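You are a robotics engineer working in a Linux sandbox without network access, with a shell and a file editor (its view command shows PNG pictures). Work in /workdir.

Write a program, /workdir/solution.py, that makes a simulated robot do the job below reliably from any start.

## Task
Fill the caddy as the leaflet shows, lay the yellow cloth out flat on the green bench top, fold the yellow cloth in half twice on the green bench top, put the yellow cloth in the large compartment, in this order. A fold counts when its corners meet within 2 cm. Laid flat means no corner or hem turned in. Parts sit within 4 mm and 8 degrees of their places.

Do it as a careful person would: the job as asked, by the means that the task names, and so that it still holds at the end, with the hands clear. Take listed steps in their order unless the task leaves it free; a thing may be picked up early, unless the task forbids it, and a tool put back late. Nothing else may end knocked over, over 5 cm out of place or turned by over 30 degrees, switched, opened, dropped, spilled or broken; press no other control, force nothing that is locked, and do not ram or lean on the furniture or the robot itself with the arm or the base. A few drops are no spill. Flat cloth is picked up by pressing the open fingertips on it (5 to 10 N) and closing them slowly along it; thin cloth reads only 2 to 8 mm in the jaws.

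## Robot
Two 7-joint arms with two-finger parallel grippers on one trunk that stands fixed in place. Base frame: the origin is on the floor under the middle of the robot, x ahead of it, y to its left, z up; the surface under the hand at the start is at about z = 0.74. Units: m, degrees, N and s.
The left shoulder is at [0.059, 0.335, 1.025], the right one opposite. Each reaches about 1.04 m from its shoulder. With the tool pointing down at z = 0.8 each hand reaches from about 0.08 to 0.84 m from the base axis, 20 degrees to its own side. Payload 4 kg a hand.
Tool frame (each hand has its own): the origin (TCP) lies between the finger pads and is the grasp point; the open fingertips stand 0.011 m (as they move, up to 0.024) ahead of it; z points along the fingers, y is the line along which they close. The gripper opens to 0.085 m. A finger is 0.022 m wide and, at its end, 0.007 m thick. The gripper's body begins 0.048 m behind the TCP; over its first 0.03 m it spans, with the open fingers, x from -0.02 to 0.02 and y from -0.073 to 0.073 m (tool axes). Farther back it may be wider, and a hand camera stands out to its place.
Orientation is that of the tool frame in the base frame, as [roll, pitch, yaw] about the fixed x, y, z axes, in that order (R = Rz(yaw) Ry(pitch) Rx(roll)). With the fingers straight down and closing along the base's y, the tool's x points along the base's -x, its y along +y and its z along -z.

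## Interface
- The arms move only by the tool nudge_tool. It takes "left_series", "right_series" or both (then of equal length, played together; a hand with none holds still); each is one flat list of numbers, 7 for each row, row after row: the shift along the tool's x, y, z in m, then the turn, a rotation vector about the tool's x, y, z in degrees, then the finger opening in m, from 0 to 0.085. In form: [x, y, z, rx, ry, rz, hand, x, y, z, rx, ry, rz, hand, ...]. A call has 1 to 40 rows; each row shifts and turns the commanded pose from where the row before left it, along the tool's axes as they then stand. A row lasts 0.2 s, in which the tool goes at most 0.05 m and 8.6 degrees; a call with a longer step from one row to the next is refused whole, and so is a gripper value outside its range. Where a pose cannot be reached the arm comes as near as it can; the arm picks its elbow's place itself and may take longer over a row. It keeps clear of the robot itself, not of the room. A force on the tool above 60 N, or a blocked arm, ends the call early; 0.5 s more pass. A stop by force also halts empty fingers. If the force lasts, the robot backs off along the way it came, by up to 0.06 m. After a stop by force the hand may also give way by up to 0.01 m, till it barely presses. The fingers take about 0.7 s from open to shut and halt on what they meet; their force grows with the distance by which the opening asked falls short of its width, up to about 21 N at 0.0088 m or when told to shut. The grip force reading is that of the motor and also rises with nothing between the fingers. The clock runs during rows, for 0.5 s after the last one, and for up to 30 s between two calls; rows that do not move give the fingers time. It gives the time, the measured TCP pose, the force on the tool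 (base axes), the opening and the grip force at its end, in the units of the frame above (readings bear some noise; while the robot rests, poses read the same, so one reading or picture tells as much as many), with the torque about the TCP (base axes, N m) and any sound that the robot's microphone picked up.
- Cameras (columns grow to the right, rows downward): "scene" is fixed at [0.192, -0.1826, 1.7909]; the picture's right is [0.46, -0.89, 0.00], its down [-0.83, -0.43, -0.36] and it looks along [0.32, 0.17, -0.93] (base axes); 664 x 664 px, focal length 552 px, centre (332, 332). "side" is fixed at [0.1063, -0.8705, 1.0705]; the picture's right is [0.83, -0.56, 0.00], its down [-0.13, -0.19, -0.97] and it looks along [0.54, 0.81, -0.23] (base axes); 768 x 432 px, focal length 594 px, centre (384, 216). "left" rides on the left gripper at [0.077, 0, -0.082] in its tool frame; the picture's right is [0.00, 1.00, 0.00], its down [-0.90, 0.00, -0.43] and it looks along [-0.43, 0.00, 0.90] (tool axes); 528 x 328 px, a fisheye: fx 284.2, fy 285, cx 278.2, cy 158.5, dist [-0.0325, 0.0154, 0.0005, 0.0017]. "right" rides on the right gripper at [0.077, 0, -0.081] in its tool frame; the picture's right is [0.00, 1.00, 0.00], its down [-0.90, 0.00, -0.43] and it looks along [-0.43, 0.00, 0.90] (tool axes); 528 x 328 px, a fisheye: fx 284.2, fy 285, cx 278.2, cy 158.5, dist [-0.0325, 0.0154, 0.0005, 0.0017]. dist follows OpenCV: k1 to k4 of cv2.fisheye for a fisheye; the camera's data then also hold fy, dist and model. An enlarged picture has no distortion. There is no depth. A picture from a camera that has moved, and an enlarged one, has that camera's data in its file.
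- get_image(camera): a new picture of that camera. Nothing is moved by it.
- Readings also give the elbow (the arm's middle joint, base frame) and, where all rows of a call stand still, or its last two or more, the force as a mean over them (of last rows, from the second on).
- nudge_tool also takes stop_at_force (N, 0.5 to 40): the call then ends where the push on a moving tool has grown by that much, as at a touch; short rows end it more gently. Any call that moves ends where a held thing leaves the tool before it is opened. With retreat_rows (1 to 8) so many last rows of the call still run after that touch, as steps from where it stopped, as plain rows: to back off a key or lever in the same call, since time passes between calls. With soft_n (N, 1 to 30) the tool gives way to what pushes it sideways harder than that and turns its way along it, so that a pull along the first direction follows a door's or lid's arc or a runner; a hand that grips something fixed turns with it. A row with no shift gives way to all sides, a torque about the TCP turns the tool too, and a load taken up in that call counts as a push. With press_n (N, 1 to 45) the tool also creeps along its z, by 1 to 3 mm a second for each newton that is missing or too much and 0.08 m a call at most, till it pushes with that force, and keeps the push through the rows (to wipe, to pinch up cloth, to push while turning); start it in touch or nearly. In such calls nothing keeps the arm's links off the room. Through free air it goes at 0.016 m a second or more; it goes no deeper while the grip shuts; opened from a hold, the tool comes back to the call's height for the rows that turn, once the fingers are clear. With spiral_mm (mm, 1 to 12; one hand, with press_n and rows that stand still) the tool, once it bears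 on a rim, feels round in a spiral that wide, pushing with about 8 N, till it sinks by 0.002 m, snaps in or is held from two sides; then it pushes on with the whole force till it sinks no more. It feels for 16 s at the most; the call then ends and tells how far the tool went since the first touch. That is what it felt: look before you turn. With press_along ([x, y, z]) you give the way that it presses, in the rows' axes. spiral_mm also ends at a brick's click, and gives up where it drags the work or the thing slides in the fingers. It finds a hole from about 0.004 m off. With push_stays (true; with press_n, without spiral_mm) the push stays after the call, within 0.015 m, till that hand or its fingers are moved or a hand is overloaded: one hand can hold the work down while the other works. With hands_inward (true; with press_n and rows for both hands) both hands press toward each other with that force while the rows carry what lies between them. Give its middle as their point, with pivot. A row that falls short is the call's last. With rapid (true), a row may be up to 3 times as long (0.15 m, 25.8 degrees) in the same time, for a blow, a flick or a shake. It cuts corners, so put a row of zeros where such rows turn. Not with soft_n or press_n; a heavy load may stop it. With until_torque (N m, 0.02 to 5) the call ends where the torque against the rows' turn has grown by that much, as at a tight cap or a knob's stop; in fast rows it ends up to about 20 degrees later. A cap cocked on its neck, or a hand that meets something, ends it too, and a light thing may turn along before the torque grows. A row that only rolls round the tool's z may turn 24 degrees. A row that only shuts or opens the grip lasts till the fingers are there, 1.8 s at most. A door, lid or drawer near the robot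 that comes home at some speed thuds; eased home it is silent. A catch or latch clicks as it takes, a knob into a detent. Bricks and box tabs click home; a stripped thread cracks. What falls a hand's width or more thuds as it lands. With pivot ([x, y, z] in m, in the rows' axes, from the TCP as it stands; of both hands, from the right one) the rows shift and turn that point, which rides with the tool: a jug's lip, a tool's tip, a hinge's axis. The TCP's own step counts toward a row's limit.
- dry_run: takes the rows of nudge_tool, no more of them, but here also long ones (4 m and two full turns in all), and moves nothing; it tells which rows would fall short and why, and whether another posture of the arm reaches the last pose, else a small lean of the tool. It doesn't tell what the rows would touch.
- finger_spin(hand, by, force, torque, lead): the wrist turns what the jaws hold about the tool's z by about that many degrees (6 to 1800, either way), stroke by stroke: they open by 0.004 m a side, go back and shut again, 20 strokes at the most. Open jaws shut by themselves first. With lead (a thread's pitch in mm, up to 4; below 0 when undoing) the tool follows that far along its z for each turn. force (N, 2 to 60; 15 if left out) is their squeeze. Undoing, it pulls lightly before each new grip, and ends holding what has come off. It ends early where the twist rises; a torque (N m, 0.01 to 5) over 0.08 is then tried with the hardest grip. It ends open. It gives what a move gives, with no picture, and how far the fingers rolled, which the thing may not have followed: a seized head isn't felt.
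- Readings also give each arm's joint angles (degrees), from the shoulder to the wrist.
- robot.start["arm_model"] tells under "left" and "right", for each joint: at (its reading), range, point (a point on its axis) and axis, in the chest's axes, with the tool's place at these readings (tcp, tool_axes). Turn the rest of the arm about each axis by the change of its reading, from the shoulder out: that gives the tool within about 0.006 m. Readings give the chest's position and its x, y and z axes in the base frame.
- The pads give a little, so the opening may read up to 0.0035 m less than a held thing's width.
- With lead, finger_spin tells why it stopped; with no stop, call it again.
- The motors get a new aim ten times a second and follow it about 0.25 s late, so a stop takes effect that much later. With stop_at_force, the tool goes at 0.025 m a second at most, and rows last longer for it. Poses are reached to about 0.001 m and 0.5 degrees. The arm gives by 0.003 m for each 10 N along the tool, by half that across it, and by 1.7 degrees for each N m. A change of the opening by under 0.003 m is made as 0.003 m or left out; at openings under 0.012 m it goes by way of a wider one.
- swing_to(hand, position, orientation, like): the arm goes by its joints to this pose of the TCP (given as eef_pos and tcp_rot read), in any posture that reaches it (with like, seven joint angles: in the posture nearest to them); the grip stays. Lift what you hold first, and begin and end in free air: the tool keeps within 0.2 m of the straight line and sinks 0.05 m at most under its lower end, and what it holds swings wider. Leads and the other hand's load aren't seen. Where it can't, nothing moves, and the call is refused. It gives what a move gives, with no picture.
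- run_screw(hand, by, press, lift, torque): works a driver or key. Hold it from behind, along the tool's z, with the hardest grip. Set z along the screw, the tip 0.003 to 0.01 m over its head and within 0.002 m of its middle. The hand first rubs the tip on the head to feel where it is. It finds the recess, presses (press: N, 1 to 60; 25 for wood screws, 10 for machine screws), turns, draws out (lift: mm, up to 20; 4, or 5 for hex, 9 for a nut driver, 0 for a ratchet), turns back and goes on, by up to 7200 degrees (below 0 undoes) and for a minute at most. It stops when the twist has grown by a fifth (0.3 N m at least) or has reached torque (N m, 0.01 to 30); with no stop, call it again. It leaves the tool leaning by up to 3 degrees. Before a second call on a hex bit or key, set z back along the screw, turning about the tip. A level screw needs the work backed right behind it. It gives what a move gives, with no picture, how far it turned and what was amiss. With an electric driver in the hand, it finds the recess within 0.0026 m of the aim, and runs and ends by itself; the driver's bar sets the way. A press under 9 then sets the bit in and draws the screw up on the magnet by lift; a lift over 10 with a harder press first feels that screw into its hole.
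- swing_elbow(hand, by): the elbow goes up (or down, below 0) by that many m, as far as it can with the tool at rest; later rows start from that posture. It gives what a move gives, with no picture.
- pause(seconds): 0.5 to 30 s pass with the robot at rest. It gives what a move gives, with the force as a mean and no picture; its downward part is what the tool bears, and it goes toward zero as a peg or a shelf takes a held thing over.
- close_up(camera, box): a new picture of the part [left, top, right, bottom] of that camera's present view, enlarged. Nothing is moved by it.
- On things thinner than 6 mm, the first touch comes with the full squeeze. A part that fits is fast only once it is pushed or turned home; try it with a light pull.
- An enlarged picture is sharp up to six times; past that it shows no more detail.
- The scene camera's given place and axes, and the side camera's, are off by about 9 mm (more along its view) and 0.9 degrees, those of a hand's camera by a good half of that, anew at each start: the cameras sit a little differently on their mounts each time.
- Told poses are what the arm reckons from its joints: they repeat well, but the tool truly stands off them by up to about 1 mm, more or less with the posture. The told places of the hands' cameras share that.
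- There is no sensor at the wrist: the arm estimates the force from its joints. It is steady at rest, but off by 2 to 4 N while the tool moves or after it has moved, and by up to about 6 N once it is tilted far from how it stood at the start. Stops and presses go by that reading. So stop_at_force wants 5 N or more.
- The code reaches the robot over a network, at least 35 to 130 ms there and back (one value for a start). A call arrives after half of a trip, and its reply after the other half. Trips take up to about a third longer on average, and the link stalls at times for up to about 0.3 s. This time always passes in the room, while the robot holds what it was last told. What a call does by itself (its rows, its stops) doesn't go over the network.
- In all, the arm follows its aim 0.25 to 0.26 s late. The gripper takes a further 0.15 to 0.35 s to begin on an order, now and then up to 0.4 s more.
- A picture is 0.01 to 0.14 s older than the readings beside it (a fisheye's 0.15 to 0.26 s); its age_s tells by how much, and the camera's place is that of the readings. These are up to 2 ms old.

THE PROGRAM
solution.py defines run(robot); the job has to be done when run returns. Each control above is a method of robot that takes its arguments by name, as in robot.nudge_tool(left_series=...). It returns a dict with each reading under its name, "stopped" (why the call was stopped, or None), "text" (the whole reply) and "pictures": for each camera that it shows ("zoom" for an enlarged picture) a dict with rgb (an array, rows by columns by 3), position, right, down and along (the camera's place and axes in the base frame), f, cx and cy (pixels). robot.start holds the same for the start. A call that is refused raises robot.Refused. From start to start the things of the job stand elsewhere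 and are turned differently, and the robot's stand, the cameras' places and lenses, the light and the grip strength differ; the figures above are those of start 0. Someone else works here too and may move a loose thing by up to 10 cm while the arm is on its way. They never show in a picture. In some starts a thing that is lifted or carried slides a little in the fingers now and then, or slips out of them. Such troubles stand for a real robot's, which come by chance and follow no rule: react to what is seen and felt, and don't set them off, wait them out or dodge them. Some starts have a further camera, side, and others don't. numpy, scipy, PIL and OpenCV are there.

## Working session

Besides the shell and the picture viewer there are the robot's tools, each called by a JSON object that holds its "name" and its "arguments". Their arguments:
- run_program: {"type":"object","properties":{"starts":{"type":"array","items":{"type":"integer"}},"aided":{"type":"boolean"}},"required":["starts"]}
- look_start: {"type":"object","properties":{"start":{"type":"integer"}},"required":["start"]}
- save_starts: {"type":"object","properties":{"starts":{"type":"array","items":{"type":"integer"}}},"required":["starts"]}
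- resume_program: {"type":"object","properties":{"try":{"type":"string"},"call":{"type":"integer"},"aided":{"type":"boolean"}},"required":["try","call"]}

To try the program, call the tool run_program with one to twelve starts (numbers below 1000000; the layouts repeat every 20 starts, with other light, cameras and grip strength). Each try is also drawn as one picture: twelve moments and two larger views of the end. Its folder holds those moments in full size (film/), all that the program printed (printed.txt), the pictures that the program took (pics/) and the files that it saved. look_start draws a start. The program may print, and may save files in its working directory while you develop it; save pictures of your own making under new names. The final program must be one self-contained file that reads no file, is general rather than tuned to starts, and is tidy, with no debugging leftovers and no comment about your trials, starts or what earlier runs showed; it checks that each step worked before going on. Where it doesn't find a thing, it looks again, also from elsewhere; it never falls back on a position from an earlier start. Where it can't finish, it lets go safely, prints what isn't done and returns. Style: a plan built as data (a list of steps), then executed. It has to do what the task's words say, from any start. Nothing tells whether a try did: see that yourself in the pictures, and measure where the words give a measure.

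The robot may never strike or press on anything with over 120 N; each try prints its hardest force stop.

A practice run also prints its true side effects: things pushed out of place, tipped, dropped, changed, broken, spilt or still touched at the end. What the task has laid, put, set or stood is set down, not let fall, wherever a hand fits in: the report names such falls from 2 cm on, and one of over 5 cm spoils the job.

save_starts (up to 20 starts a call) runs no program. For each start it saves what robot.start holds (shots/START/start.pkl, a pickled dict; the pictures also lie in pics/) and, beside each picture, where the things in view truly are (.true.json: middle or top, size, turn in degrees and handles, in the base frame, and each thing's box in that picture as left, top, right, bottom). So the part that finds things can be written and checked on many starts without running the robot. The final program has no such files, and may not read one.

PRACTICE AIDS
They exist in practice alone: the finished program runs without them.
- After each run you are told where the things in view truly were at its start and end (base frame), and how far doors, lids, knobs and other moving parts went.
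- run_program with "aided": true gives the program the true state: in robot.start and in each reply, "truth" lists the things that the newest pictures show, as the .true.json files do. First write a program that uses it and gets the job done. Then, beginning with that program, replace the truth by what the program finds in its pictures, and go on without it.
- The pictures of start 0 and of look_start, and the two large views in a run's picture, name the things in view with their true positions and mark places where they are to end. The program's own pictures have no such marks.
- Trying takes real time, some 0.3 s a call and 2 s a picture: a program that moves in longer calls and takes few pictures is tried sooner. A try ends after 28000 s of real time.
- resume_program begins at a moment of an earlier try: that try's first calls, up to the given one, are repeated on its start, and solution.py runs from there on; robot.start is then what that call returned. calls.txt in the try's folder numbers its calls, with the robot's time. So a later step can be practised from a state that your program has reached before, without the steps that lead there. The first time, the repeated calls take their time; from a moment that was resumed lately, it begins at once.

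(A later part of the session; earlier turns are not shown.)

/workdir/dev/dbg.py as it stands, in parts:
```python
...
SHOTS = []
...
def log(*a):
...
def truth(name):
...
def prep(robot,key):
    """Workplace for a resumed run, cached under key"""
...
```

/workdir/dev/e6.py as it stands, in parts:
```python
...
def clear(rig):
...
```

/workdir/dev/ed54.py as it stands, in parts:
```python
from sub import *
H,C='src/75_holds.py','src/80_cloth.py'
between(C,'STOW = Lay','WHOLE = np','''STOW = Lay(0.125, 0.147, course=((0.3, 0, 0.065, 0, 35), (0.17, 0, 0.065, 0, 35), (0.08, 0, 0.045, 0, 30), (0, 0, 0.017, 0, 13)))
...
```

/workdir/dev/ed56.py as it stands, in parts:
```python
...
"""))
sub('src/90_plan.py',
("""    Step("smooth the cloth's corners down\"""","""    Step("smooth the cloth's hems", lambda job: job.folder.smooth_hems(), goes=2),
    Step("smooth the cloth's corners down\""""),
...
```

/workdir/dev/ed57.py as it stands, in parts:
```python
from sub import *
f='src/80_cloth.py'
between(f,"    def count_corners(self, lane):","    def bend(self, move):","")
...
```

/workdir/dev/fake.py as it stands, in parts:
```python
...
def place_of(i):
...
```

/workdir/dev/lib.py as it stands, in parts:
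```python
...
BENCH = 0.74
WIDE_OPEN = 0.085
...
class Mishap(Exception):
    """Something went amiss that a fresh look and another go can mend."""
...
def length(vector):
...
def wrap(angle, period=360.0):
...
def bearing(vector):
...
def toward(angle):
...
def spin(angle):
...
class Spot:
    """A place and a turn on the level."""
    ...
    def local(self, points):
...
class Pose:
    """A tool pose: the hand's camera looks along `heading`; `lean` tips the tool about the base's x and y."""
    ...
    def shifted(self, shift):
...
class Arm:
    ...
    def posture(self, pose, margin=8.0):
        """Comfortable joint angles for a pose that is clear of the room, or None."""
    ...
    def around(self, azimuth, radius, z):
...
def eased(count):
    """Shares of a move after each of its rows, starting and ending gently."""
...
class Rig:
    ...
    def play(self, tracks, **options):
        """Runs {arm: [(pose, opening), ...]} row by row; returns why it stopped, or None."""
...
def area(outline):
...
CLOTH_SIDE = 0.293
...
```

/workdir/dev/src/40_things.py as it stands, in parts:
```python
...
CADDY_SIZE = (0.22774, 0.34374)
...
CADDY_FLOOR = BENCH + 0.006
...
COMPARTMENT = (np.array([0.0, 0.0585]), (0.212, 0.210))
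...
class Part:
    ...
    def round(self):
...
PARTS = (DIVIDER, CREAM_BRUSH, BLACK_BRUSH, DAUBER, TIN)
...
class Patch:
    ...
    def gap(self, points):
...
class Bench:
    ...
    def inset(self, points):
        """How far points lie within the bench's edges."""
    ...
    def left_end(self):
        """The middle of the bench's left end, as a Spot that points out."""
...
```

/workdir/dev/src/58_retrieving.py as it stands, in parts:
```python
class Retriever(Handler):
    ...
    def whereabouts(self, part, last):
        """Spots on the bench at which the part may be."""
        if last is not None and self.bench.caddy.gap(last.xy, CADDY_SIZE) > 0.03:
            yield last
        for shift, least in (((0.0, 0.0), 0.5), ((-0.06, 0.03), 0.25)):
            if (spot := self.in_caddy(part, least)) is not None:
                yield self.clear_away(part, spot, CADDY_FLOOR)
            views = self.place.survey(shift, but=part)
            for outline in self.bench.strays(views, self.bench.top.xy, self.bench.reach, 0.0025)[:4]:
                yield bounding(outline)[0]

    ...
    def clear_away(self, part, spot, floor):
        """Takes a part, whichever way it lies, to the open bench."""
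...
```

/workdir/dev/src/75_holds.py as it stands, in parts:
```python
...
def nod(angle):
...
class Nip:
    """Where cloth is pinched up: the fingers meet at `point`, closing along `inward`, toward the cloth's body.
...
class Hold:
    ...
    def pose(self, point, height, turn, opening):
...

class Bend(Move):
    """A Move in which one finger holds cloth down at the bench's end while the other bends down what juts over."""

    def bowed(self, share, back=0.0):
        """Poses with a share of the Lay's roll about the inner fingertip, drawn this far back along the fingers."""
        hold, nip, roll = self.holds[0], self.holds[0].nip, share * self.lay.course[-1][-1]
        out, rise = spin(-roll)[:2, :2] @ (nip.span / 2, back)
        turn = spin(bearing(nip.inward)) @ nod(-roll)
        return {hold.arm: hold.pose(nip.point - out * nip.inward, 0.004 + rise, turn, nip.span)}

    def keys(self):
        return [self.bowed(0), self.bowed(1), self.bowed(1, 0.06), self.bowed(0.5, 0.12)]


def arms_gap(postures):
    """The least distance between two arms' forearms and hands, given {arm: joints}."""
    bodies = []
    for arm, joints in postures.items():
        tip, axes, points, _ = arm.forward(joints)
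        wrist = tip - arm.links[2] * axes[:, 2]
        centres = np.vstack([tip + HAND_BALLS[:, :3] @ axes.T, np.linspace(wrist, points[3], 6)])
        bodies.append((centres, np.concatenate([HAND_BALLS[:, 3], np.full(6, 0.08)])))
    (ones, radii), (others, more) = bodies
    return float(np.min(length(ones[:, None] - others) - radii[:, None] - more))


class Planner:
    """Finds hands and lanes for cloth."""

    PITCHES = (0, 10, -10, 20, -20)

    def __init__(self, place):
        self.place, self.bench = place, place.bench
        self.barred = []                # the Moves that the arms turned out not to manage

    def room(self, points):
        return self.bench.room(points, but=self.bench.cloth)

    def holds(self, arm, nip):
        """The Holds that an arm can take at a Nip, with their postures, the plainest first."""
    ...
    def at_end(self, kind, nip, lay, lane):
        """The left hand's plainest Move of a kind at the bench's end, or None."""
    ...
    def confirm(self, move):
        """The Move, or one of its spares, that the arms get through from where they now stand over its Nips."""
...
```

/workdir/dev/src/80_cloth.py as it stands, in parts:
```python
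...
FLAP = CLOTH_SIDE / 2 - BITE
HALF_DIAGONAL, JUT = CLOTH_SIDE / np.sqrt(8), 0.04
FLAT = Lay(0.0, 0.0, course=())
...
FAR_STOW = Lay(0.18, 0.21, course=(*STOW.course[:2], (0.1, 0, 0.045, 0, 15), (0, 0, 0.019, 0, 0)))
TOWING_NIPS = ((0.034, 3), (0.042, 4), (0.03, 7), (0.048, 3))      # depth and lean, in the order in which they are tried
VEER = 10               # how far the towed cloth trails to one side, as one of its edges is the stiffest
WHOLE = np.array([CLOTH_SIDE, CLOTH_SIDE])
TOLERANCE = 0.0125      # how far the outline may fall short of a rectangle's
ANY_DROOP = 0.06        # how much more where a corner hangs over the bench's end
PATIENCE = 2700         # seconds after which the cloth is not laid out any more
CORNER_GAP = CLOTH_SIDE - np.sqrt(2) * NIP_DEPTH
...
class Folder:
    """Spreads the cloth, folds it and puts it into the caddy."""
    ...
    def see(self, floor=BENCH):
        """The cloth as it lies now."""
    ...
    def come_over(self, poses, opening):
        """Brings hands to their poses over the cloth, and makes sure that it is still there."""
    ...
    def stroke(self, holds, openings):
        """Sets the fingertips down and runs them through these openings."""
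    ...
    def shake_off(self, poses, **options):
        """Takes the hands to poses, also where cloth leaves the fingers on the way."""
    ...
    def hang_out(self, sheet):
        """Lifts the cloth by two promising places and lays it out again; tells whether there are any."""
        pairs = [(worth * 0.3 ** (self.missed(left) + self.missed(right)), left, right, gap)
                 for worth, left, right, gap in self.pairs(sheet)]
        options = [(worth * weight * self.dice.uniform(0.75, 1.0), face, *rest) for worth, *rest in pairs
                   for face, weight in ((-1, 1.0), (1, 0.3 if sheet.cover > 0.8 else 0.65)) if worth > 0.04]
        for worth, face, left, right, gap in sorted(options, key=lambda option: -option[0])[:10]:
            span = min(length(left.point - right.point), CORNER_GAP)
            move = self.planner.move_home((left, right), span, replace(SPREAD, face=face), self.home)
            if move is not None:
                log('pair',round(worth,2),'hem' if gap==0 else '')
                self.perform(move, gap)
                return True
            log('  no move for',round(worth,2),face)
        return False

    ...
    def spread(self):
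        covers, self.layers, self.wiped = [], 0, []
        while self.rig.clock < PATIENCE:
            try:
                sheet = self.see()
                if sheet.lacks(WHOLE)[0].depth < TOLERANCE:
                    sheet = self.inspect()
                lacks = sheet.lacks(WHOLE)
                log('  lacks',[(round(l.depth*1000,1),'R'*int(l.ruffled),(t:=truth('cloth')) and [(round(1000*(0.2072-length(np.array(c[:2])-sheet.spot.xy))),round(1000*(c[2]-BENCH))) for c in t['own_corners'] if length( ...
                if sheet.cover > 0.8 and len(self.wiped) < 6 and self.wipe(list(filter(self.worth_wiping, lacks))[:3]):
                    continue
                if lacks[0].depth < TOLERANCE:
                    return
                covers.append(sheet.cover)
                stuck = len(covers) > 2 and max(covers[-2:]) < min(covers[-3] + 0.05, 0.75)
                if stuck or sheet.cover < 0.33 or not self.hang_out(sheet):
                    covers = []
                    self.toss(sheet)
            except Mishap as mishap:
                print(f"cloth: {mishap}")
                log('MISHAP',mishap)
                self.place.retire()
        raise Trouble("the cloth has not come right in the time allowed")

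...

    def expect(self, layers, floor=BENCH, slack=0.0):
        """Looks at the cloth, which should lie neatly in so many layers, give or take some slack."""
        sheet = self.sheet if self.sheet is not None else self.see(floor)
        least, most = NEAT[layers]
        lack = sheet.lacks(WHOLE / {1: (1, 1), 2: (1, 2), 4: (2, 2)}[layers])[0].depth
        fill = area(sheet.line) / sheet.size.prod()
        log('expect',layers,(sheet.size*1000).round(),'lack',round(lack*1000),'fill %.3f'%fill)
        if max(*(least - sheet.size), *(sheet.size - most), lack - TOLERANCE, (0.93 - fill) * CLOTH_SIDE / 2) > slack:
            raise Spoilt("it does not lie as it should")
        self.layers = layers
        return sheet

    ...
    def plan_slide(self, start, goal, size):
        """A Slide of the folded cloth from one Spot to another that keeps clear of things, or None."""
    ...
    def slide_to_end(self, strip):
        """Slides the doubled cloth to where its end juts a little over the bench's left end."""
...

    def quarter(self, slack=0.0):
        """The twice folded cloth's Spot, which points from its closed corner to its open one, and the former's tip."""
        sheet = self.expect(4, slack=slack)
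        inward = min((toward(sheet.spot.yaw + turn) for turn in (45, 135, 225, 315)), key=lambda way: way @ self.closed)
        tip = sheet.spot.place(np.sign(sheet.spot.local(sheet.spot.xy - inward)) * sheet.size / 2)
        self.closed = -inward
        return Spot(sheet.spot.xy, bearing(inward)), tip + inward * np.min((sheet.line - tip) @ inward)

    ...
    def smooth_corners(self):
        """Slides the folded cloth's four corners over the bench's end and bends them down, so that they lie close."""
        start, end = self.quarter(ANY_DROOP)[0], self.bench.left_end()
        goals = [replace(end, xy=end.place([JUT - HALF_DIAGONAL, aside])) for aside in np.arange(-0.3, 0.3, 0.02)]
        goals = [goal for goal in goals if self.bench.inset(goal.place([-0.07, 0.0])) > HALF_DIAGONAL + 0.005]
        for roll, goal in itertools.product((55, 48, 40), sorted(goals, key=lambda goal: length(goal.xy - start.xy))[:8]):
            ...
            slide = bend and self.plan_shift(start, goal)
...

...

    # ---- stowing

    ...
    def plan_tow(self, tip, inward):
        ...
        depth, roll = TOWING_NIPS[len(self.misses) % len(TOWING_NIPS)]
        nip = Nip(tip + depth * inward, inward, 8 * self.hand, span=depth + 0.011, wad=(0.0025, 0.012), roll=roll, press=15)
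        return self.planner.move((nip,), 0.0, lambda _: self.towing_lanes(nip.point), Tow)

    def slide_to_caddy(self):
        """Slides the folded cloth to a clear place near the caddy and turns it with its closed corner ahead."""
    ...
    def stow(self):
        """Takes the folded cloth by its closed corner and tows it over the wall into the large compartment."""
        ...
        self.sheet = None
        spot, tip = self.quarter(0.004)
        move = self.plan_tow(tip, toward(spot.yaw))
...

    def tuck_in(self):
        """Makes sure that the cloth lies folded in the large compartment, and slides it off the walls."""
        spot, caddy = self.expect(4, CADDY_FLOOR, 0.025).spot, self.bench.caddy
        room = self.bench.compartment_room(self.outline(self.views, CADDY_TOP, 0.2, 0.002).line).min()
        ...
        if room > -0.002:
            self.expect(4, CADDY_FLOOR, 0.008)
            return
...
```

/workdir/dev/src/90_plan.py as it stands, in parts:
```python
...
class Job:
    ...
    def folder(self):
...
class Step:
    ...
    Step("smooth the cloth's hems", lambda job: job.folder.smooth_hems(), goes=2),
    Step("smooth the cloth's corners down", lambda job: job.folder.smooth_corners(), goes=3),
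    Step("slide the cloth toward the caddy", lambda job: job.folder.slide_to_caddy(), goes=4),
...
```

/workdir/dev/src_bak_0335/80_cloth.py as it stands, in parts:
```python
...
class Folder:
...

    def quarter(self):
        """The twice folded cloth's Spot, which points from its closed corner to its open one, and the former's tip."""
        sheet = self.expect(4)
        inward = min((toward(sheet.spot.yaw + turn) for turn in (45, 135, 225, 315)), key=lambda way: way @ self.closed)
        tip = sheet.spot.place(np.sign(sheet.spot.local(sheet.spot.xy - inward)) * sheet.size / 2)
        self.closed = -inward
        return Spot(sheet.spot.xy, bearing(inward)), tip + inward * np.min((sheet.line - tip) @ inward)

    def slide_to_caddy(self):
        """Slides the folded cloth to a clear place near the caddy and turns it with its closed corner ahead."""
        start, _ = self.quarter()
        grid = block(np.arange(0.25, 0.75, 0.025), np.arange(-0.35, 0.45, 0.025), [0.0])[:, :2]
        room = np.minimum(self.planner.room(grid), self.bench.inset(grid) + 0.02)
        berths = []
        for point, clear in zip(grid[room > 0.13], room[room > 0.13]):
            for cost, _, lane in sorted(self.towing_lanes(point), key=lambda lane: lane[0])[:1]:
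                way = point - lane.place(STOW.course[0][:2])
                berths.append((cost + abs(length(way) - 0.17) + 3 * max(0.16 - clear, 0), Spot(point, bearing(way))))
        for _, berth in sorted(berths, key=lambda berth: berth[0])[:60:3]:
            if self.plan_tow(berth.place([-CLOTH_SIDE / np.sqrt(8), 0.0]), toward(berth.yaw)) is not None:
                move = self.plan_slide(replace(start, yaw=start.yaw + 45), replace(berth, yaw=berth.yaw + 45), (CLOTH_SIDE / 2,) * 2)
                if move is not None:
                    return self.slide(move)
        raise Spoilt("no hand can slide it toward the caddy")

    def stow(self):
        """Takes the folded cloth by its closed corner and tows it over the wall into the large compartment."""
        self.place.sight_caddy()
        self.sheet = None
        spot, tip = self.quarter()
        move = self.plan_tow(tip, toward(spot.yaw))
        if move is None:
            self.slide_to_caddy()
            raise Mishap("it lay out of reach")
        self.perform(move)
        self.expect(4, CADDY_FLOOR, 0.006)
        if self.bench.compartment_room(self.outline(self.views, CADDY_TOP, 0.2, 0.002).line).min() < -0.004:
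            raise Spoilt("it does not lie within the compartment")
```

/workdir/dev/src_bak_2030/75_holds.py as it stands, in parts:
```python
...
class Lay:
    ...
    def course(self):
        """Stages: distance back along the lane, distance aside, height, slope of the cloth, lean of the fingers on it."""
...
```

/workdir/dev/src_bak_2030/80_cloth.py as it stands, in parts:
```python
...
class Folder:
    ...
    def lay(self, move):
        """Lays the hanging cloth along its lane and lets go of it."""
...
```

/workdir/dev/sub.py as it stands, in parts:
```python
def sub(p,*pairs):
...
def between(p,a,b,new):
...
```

```bash
cd /workdir/dev; cat > ed58.py <<'E'
from sub import *
f='src/75_holds.py'
between(f,"class Bend(Move):","def arms_gap(postures):",'''class Bend(Move):
    """A Move in which one finger holds cloth down at the bench's end while the other bends down what juts over."""

    def leaning(self, roll, opening, back=0.0, rise=0.0):
        """Poses rolled about the inner fingertip, drawn this far back along the fingers and raised this far."""
        hold, nip = self.holds[0], self.holds[0].nip
        out, up = spin(-roll)[:2, :2] @ (opening / 2, back)
        height = 0.004 + rise + up + 0.007 * max(toward(-roll)[1], 0.0)
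        return {hold.arm: hold.pose(nip.point - out * nip.inward, height, spin(bearing(nip.inward)) @ nod(-roll), opening)}

    @property
    def roll(self):
        return self.lay.course[-1][-1]

    def keys(self):
        span = self.holds[0].nip.span
        return [self.leaning(share * self.roll, span, back) for share, back in ((0, 0), (1, 0), (1, 0.06), (0.5, 0.12))]


class Curl(Bend):
    """A Bend in which the outer finger comes from below and turns up what juts over."""

    def over_nips(self, height, opening=0.0):
        return self.leaning(self.roll, self.holds[0].nip.span, rise=height + 0.03 * (height > 0))

    def stages(self):
        """The roll and the opening, row by row."""
        rows, span = (0, 2, 10, 17, 24, 26, 29, 37, 39), self.holds[0].nip.span
        rolls = (self.roll, self.roll, self.roll, 20, -15, -15, -15, 0, 0)
        openings = (span, span, 0.03, 0.02, 0.01, 0.0, 0.0, 0.05, 0.05)
        return [(np.interp(row, rows, rolls), np.interp(row, rows, openings)) for row in range(rows[-1] + 1)]

    def keys(self):
        return [self.over_nips(0.0), self.leaning(-15, 0.0), self.leaning(0, 0.05, rise=0.07)]


''')
f='src/80_cloth.py'
between(f,"    def quarter(self, slack=0.0):","    # ---- stowing",'''    def quarter(self):
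        """The twice folded cloth's Spot, which points from its closed corner to its open one, and the former's tip."""
        sheet = self.expect(4, slack=0.006, blunt=0.06)
        inward = min((toward(sheet.spot.yaw + turn) for turn in (45, 135, 225, 315)), key=lambda way: way @ self.closed)
        self.closed = -inward
        tip = sheet.spot.place(np.sign(sheet.spot.local(sheet.spot.xy - inward)) * sheet.size / 2)
        return Spot(sheet.spot.xy, bearing(inward)), tip

    def plan_shift(self, start, goal):
        """The Slide of the twice folded cloth between two Spots that point along its diagonal, or None."""
        return self.plan_slide(replace(start, yaw=start.yaw + 45), replace(goal, yaw=goal.yaw + 45), WHOLE / 2)

    def jut_out(self, start, jut, kind, span):
        """Slides the corner that a Spot points to over the bench's end; returns the Move of a kind for it, or None."""
        end = self.bench.left_end()
        goals = [replace(end, xy=end.place([jut - HALF_DIAGONAL, aside])) for aside in np.arange(-0.3, 0.3, 0.02)]
        goals = [goal for goal in goals if self.bench.inset(goal.place([-0.07, 0.0])) > HALF_DIAGONAL + 0.005]
        for roll, goal in itertools.product((55, 48, 40), sorted(goals, key=lambda goal: length(goal.xy - start.xy))[:8]):
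            nip = Nip(goal.place([HALF_DIAGONAL - jut - 0.009, 0.0]), -toward(goal.yaw), span=span, press=6)
            move = self.planner.at_end(kind, nip, replace(FLAT, course=((0, 0, 0, 0, roll),)), goal)
            slide = move and self.plan_shift(start, goal)
            if slide is not None:
                self.slide(slide)
                return move
        return None

    def turn_up_corner(self):
        """Turns the closed corner up, so that a pinch from above will get all its layers."""
        spot, tip = self.quarter()
        move = self.jut_out(Spot(tip + HALF_DIAGONAL * toward(spot.yaw), spot.yaw + 180), 0.027, Curl, WIDE_OPEN)
        if move is not None:
            arm, stages = move.holds[0].arm, move.stages()
            log('curl',move.roll,move.holds[0].facing,move.holds[0].pitch,move.lane.xy)
            self.come_over(move.over_nips(0.06), WIDE_OPEN)
            self.planner.confirm(move)
            self.run(move.over_nips(0.0), speed=0.06, still=1)
            log('  pinned',arm.force)
            rows = [(move.leaning(*now)[arm], next_[1]) for now, next_ in zip(stages, stages[2:])]
            self.rig.play({arm: rows[:27]})
            log('  curled',arm.width,arm.force); self.rig.robot.get_image(camera='left')
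            self.rig.play({arm: rows[27:]})
            self.shake_off(move.keys()[-1], speed=0.1)

    def smooth_corners(self):
        """Bends the four open corners down over the bench's end, so that they lie close."""
        move = self.jut_out(self.quarter()[0], 0.04, Bend, 0.037)
        if move is not None:
            arm, span = move.holds[0].arm, move.holds[0].nip.span
            log('bend',move.roll,move.holds[0].facing,move.holds[0].pitch,move.lane.xy)
            self.come_over(move.over_nips(0.06), 0.0)
            self.planner.confirm(move)
            self.stroke(move.holds, np.linspace(0.0, span, 6))
            rest = arm.aim.pos - move.leaning(0, span)[arm].pos
            self.rig.play({arm: [(move.leaning(share * move.roll, span)[arm].shifted(rest), span) for share in (*eased(10), 1, 1)]})
            log('  bowed',arm.force,arm.width)
            for poses in move.keys()[2:]:
                self.shake_off(poses, speed=0.12)

''')
sub(f,
("HALF_DIAGONAL, JUT = CLOTH_SIDE / np.sqrt(8), 0.04","HALF_DIAGONAL = CLOTH_SIDE / np.sqrt(8)"),
("ANY_DROOP = 0.06        # how much more where a corner hangs over the bench's end\n",""),
("self.quarter(ANY_DROOP)\n","self.quarter()\n"),
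("self.quarter(0.004)","self.quarter()"),
("    def expect(self, layers, floor=BENCH, slack=0.0):\n        \"\"\"Looks at the cloth, which should lie neatly in so many layers, give or take some slack.\"\"\"",
 "    def expect(self, layers, floor=BENCH, slack=0.0, blunt=0.0):\n        \"\"\"Looks at the cloth, which should lie neatly in so many layers, but for some slack and a bent corner.\"\"\""),
("fill = area(sheet.line) / sheet.size.prod()","fill = (area(sheet.line) + blunt ** 2) / sheet.size.prod()"),
("lack - TOLERANCE, (0.93","lack - TOLERANCE - blunt, (0.93"),
("self.expect(4, CADDY_FLOOR, 0.025)","self.expect(4, CADDY_FLOOR, 0.025, 0.02)"),
("self.expect(4, CADDY_FLOOR, 0.008)","self.expect(4, CADDY_FLOOR, 0.008, 0.02)"),
("((0.034, 3), (0.042, 4), (0.03, 7), (0.048, 3))","((0.039, 7), (0.046, 9), (0.034, 11))"),
("wad=(0.0025, 0.012), roll=roll, press=15)","wad=(0.0025, 0.014), roll=roll, press=9)"),
("""            if move is not None:
                self.slide(move)
                raise Mishap("it lay against a wall")""","""            if move is not None:
                self.sheet = None
                self.slide(move)
                raise Mishap("it lay against a wall")"""))
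sub('src/90_plan.py',
("""    Step("smooth the cloth's corners down\"""","""    Step("turn the cloth's closed corner up", lambda job: job.folder.turn_up_corner(), goes=3),
    Step("smooth the cloth's corners down\""""))
sub('src/58_retrieving.py',
("self.bench.caddy.gap(last.xy, CADDY_SIZE) > 0.03:","self.bench.caddy.gap(last.xy, CADDY_SIZE) > -0.03:"),
("""                yield self.clear_away(part, spot, CADDY_FLOOR)
""","""                if self.bench.caddy.gap(spot.xy, CADDY_SIZE) > -0.005:
                    yield spot
                yield self.clear_away(part, spot, CADDY_FLOOR)
"""))
E
python ed58.py; cat > e54.py <<'E'
def report(robot,tag):
    robot.get_image(camera='scene'); t=truth('cloth')
    if t is None: log(tag,'unseen'); return
    c=np.array(t['own_corners']); lane=Spot(c[1,:2],bearing(c[:,:2].mean(0)-np.array(t['centre'][:2]))); q=np.int32(np.round(1000*np.c_[lane.local(c),c[:,2]-BENCH]))
    log(tag,q.tolist(),'xy',int(max(length((p-r)[:2]) for p in q for r in q)),'3d',int(max(length(p-r) for p in q for r in q)),'top',round(1000*(t['top_z']-BENCH)),'shot',len(SHOTS),'call',robot.n)
@exp
def run(robot):
    place=prep(robot,'154'); F=Folder(place); F.where=Spot(np.array([0.67,0.1]),90.0); F.closed=toward(225); F.hand=1; F.layers=4
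    F.turn_up_corner(); report(robot,'curled')
    F.smooth_corners()
    F.slide_to_caddy(); report(robot,'slid')
    p=F.pinch
    def pinch(m):
        robot.get_image(camera=m.holds[0].arm.side); p(m); robot.get_image(camera=m.holds[0].arm.side)
    F.pinch=pinch
    for _ in range(2):
        try: F.stow(); break
        except Mishap as m: log(m)
    report(robot,'stowed'); log('rel',wrap(F.see(CADDY_FLOOR).spot.yaw-place.bench.caddy.yaw,90),place.bench.caddy.local(F.sheet.spot.xy)-COMPARTMENT[0],'hand',F.hand)
    F.tuck_in()
E
./build.sh e54.py; cat > t_curl.py <<'E'
from fake import *
import sys
lib.log=lambda *a: None
for i in map(int,sys.argv[1:]):
    p=place_of(i); p.bench.seated=list(PARTS); F=Folder(p)
    for a in p.arms:
        home=Pose(a.around(a.sign*47,0.40,1.02),a.sign*110); a.aim=a.pose=home; a.joints=a.posture(home)
    got=[]; F.slide=lambda m: got.append(m); out=f'{i}'
    for hand in (1,-1):
        F.hand=hand; got.clear(); t=time.time()
        F.slide_to_end(Spot(F.home,90.0+20)); g=Spot(got[-1].lane.xy,p.bench.left_end().yaw)
        q=Spot(g.place([-0.073,0]),g.yaw-45*hand)
        c=F.jut_out(q,0.027,Curl,0.085)
        if not c: out+=' NO CURL'; continue
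        out+=f' || curl x{c.lane.xy[0]:.2f} r{c.roll} f{c.holds[0].facing} p{c.holds[0].pitch} sp{got[-1].holds[0].pitch}'
        b=F.jut_out(replace(c.lane,yaw=c.lane.yaw+180),0.04,Bend,0.037)
        if not b: out+=' NO BEND'; continue
        out+=f' bend x{b.lane.xy[0]:.2f} r{b.roll} p{b.holds[0].pitch} sp{got[-1].holds[0].pitch} t{time.time()-t:.0f}'
    print(out,flush=True)
E
sed -i "s#^if os.path.exists('/workdir/my/a.png'): os.remove.*##" util.py; (timeout 100 python t_curl.py 0 1 2 3 4 5 6 7 8 9 > /tmp/a1 2>&1 & timeout 100 python t_curl.py 14 10 11 12 13 15 16 17 18 19 > /tmp/a2 2>&1; wait); cat /tmp/a1 /tmp/a2 | cut -c1-330; grep -n "def strays" -A16 src/40_things.py
```

```text
0 || curl x0.44 r55 f1 p0 sp0 bend x0.44 r55 p0 sp0 t1 || curl x0.44 r55 f1 p0 sp0 bend x0.44 r55 p0 sp0 t1
1 || curl x0.43 r55 f-1 p0 sp0 bend x0.43 r55 p10 sp0 t2 || curl x0.43 r55 f-1 p0 sp0 bend x0.43 r55 p10 sp0 t2
2 || curl x0.43 r55 f-1 p0 sp0 bend x0.43 r55 p10 sp0 t2 || curl x0.43 r55 f-1 p0 sp0 bend x0.43 r55 p10 sp0 t1
3 || curl x0.43 r55 f-1 p0 sp0 bend x0.43 r55 p10 sp0 t1 || curl x0.43 r55 f-1 p0 sp0 bend x0.43 r55 p10 sp0 t1
4 || curl x0.43 r55 f-1 p0 sp0 bend x0.43 r55 p10 sp0 t2 || curl x0.43 r55 f-1 p0 sp0 bend x0.43 r55 p10 sp0 t1
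5 || curl x0.42 r55 f1 p0 sp0 bend x0.42 r55 p0 sp0 t2 || curl x0.44 r55 f1 p0 sp0 bend x0.44 r55 p0 sp0 t1
6 || curl x0.44 r55 f1 p0 sp0 bend x0.44 r55 p0 sp0 t1 || curl x0.44 r55 f1 p0 sp0 bend x0.44 r55 p0 sp0 t1
7 || curl x0.44 r55 f-1 p20 sp0 bend x0.44 r55 p20 sp0 t2 || curl x0.44 r55 f-1 p20 sp0 bend x0.44 r55 p20 sp0 t1
8 || curl x0.43 r55 f-1 p0 sp0 bend x0.43 r55 p10 sp0 t1 || curl x0.43 r55 f-1 p0 sp0 bend x0.43 r55 p10 sp0 t1
9 || curl x0.42 r55 f-1 p10 sp0 bend x0.42 r55 p10 sp0 t1 || curl x0.42 r55 f-1 p10 sp0 bend x0.42 r55 p10 sp0 t1
14 || curl x0.44 r55 f-1 p10 sp0 bend x0.44 r55 p10 sp0 t1 || curl x0.44 r55 f-1 p10 sp0 bend x0.44 r55 p10 sp0 t1
10 || curl x0.44 r55 f-1 p20 sp0 bend x0.44 r48 p20 sp0 t4 || curl x0.44 r55 f-1 p20 sp0 bend x0.44 r48 p20 sp0 t4
11 || curl x0.42 r55 f1 p0 sp0 bend x0.42 r55 p0 sp0 t1 || curl x0.44 r55 f1 p0 sp0 bend x0.44 r55 p0 sp0 t2
12 || curl x0.49 r55 f-1 p20 sp0 bend x0.49 r48 p20 sp0 t4 || curl x0.49 r55 f-1 p20 sp0 bend x0.49 r48 p20 sp0 t3
13 || curl x0.43 r55 f1 p0 sp0 bend x0.43 r55 p0 sp0 t1 || curl x0.43 r55 f1 p0 sp0 bend x0.43 r55 p0 sp0 t1
15 || curl x0.49 r55 f1 p0 sp0 bend x0.49 r55 p0 sp0 t1 || curl x0.49 r55 f1 p0 sp0 bend x0.49 r55 p0 sp0 t1
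16 || curl x0.43 r55 f-1 p10 sp0 bend x0.43 r55 p10 sp0 t1 || curl x0.43 r55 f-1 p10 sp0 bend x0.43 r55 p10 sp0 t1
17 || curl x0.43 r55 f-1 p10 sp0 bend x0.43 r55 p10 sp0 t2 || curl x0.43 r55 f-1 p10 sp0 bend x0.43 r55 p10 sp0 t1
18 || curl x0.44 r55 f1 p0 sp0 bend x0.44 r55 p0 sp0 t2 || curl x0.42 r55 f1 p0 sp0 bend x0.42 r55 p0 sp0 t2
19 || curl x0.43 r55 f1 p0 sp0 bend x0.43 r55 p0 sp0 t2 || curl x0.43 r55 f1 p0 sp0 bend x0.43 r55 p0 sp0 t2
306:    def strays(self, views, centre, reach, cell):
307-        """Outlines of what lies on the bench and is none of the known things, the largest first."""
308-        caddy = block(*(np.linspace(-0.5, 0.5, 5) * (side + 0.006) for side in CADDY_SIZE), (BENCH, CADDY_TOP + 0.002))
309-        lumps = [self.caddy.place(caddy)]
310-        lumps += [part.seat_in(self.caddy).place(1.1 * part.shape[0]) + CADDY_FLOOR * UP for part in self.seated]
311-        lumps += [spot.place(1.1 * part.shape[0]) + BENCH * UP for part, spot in self.spots.items()]
312-        for view in views:
313-            view.hide(lumps)
314-            pixels = np.dstack(np.meshgrid(*map(np.arange, view.clear.shape[::-1])))
315-            view.clear *= self.inset(view.on_level(pixels, BENCH)) > 0.012
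316-        chart = Chart(views, BENCH + 0.02, centre, reach, cell)
317-        foreign = chart.seen & ~is_green(chart) & ~is_yellow(chart) & (self.leaflet.gap(chart.points) > 0.005)
318-        return [line for line in chart.outlines(chart.opened(foreign, 0.006)) if area(line) > 0.0002]
```

```bash
cd /workdir; ls dev; wc -l dev/src/*; cat dev/build.sh; cat dev/e54.py
```

```text
build.sh
c43.py
c45.py
c47.py
cache
cam.py
common.py
common2.py
corners.py
counter
dbg.py
e1.py
e10.py
e11.py
e12.py
e13.py
e14.py
e15.py
e16.py
e17.py
e18.py
e19.py
e2.py
e20.py
e21.py
e22.py
e23.py
e24.py
e25.py
e26.py
e27.py
e28.py
e3.py
e30.py
e31.py
e32.py
e33.py
e34.py
e35.py
e36.py
e37.py
e38.py
e39.py
e4.py
e40.py
e41.py
e42.py
e43.py
e44.py
e45.py
e46.py
e47.py
e5.py
e50.py
e51.py
e52.py
e53.py
e54.py
e6.py
e7.py
e8.py
e9.py
ed50.py
ed51.py
ed52.py
ed53.py
ed54.py
ed55.py
ed56.py
ed57.py
ed58.py
empty.py
fake.py
fb.py
fc.py
feat.py
flips.py
folds.py
gal.py
gal2.py
gaps.py
hist.py
kin.py
last.sh
lastn.sh
learn.py
lib.py
mont.py
old
pick.py
pics.py
q4.py
regen.py
shear.py
sheets.py
src
src_bak_0010
src_bak_0120
src_bak_0300
src_bak_0335
src_bak_0353
src_bak_0525
src_bak_0540
src_bak_2030
src_bak_2100
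src_bak_2315
stats.py
stats2.py
stows.py
strip.py
sub.py
summ.py
t10.py
t11.py
t12.py
t13.py
t14.py
t15.py
t2.py
t3.py
t4.py
t5.py
t6.py
t7.py
t8.py
t9.py
t_bend.py
t_berth.py
t_change.py
t_curl.py
t_end.py
t_flip.py
t_lie.py
t_lie2.py
t_pairs.py
t_plan.py
t_rough.py
t_survey.py
t_trust.py
util.py
x0.py
   470 dev/src/10_motion.py
    81 dev/src/20_camera.py
   211 dev/src/30_sight.py
   318 dev/src/40_things.py
   131 dev/src/50_workplace.py
   110 dev/src/55_handling.py
   165 dev/src/58_retrieving.py
   220 dev/src/60_filling.py
   129 dev/src/70_sheet.py
   323 dev/src/75_holds.py
   618 dev/src/80_cloth.py
    74 dev/src/90_plan.py
  2850 total
#!/bin/bash
# usage: build.sh [experiment.py]  -> /workdir/solution.py
cd /workdir/dev
first=1; : > lib.py
for f in src/*.py; do [ $first = 1 ] || printf '\n\n' >> lib.py; first=0; cat $f >> lib.py; done
if [ -n "$1" ]; then cat lib.py dbg.py $@ > ../solution.py; else cp lib.py ../solution.py; fi
python3 -c "import ast;ast.parse(open('/workdir/solution.py').read())"
def report(robot,tag):
    robot.get_image(camera='scene'); t=truth('cloth')
    if t is None: log(tag,'unseen'); return
    c=np.array(t['own_corners']); lane=Spot(c[1,:2],bearing(c[:,:2].mean(0)-np.array(t['centre'][:2]))); q=np.int32(np.round(1000*np.c_[lane.local(c),c[:,2]-BENCH]))
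    log(tag,q.tolist(),'xy',int(max(length((p-r)[:2]) for p in q for r in q)),'3d',int(max(length(p-r) for p in q for r in q)),'top',round(1000*(t['top_z']-BENCH)),'shot',len(SHOTS),'call',robot.n)
@exp
def run(robot):
    place=prep(robot,'154'); F=Folder(place); F.where=Spot(np.array([0.67,0.1]),90.0); F.closed=toward(225); F.hand=1; F.layers=4
    F.turn_up_corner(); report(robot,'curled')
    F.smooth_corners()
    F.slide_to_caddy(); report(robot,'slid')
    p=F.pinch
    def pinch(m):
        robot.get_image(camera=m.holds[0].arm.side); p(m); robot.get_image(camera=m.holds[0].arm.side)
    F.pinch=pinch
    for _ in range(2):
        try: F.stow(); break
        except Mishap as m: log(m)
    report(robot,'stowed'); log('rel',wrap(F.see(CADDY_FLOOR).spot.yaw-place.bench.caddy.yaw,90),place.bench.caddy.local(F.sheet.spot.xy)-COMPARTMENT[0],'hand',F.hand)
    F.tuck_in()
```

{"name": "resume_program", "arguments": {"try": "151_start154", "call": 334, "aided": true}}

```text
start 154: the program ran to its end; ended at 948 s after 65 calls; force stops 0; side effects: none; picture: runs/158_start154/film.png
truly, at the start (base frame, m): wooden caddy middle [0.56, -0.269, 0.755], turned -118.0 degrees; divider middle [0.44, 0.359, 0.758], turned -98.0 degrees; cream shoe brush middle [0.553, 0.068, 0.759], turned 125.0 degrees; black shoe brush middle [0.518, 0.298, 0.759], turned -97.0 degrees; round dauber middle [0.484, 0.185, 0.758], turned 17.0 degrees; red wax tin middle [0.378, 0.358, 0.752], turned -162.0 degrees; yellow cloth middle [0.746, 0.346, 0.76], its own corners [[0.718, 0.352, 0.741], [0.755, 0.258, 0.742], [0.758, 0.422, 0.744], [0.704, 0.443, 0.742]], 26% lying open; green bench top top [0.68, 0.0, 0.74], turned -90.0 degrees; large compartment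 top [0.612, -0.297, 0.746], turned -118.0 degrees
truly, at the end (base frame, m): wooden caddy middle [0.558, -0.268, 0.755], turned -118.0 degrees; divider middle [0.512, -0.242, 0.764], turned -118.0 degrees; cream shoe brush middle [0.493, -0.201, 0.765], turned 62.0 degrees; black shoe brush middle [0.448, -0.177, 0.765], turned -118.0 degrees; round dauber middle [0.448, -0.287, 0.764], turned -11.0 degrees; red wax tin middle [0.404, -0.263, 0.758], turned -168.0 degrees; yellow cloth middle [0.623, -0.29, 0.75], its own corners [[0.622, -0.193, 0.75], [0.626, -0.19, 0.747], [0.611, -0.193, 0.76], [0.605, -0.193, 0.747]], 27% lying open; green bench top top [0.68, 0.0, 0.74], turned -90.0 degrees; large compartment top [0.61, -0.295, 0.746], turned -118.0 degrees
```

```bash
cd /workdir; cat runs/158_start154/log.txt 2>/dev/null | cut -c1-260 | tail -70; ls runs/158_start154; cat dev/pics.py
```

```text
[795] SEE 0 cover 0.26 size [155. 152.] lacks [209, 154, 150, 144]  | open 0.26 top 0.767 d 6 31 28 11 26 16
[795] expect 4 [155. 152.] lack 5 fill 1.113
[795] slide left -1 0 [0.6672 0.1008] [0.6175 0.5714] -135
[800]   astray 0
[811] curl 48 -1 20 [0.6175 0.5714]
[820]   pinned [-2.5  1.1  7.2]
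[827]   curled 0.0049 [ 0.4 -1.3  5.1]
[832] curled [[-3, 5, 3], [0, 0, 1], [-11, 11, 27], [1, 16, 1]] xy 16 3d 30 top 27 shot 5 call 16
[835] SEE 1 cover 0.26 size [155. 151.] lacks [205, 151, 150, 145]  | open 0.27 top 0.767 d 6 30 29 12 26 16
[835] expect 4 [155. 151.] lack 5 fill 1.114
[835] slide left -1 0 [0.6167 0.5649] [0.5375 0.5844] -180
[842]   astray 0
[854] bend 55 -1 20 [0.5375 0.5844]
[867]   bowed [-2.41  2.59  4.49] 0.0372
[875] SEE 2 cover 0.24 size [152. 151.] lacks [237, 174, 173, 143]  | open 0.26 top 0.763 d 16 36 22 12 20 23
[875] expect 4 [152. 151.] lack 33 fill 1.063
[875] slide left 1 0 [0.5339 0.6002] [0.475 0.075] 6
[881]   astray 0
[892]   ! 38 nudge_tool stopped in row 2 (left hand): the held thing left the tool; the commanded pose is now the measured one {}
[893] slid [[-4, 4, 3], [0, 0, 1], [4, 10, 13], [1, 16, 1]] xy 16 3d 16 top 23 shot 12 call 40
[902] caddy ([1.8, 0.6], 0.5)
[910] SEE 3 cover 0.26 size [156. 153.] lacks [205, 152, 149, 145]  | open 0.27 top 0.763 d 6 16 14 13 14 16
[910] expect 4 [156. 153.] lack 0 fill 1.095
[910] move [('right', 1, 0, [0.487, 0.006])] 0.0 [ 0.6248 -0.3718] 470 face 1
[921]   astray 0
[929]   gathered [0.0042] [0.0042]
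[930]   lifted [] [0.0042]
[938]   laid [0.0042] [ 0. -0.  3.]
[943] stowed [[-3, 4, 10], [0, 0, 7], [-2, 15, 20], [-1, 21, 7]] xy 21 3d 21 top 29 shot 19 call 62
[948] SEE 4 cover 0.30 size [176. 166.] lacks [194, 145, 134, 136]  | open 0.27 top 0.769 d 6 20 14 17 15 21
[948] rel -11.331647450602645 [-0.0084  0.013 ] hand 1
[948] expect 4 [176. 166.] lack 1 fill 0.889
[948]   room 1
[948] expect 4 [176. 166.] lack 1 fill 0.889
[948] Traceback (most recent call last):
  File "solution.py", line 2970, in run
    try: f(robot)
         ~^^^^^^^
  File "solution.py", line 3005, in run
    F.tuck_in()
    ~~~~~~~~~^^
  File "solution.py", line 2786, in tuck_in
    self.expect(4, CADDY_FLOOR, 0.008, 0.02)
    ~~~~~~~~~~~^^^^^^^^^^^^^^^^^^^^^^^^^^^^^
  File "solution.py", line 2542, in expect
    raise Spoilt("it does not lie as it should")
<run_path>.Spoilt: it does not lie as it should

calls.txt
changes.pkl
film
film.png
log.txt
pics
printed.txt
sheets.pkl
shots.pkl
solution.py
"""pics.py run cols w idx,idx : montage of a run's shots"""
import sys,pickle,glob
from mont import mont
S=pickle.load(open(glob.glob('/workdir/runs/'+sys.argv[1]+'*')[0]+'/shots.pkl','rb'))
mont([S[int(i)]['pic']['rgb'] for i in sys.argv[4].split(',')],'/workdir/my/a.png',int(sys.argv[2]),int(sys.argv[3]))
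```

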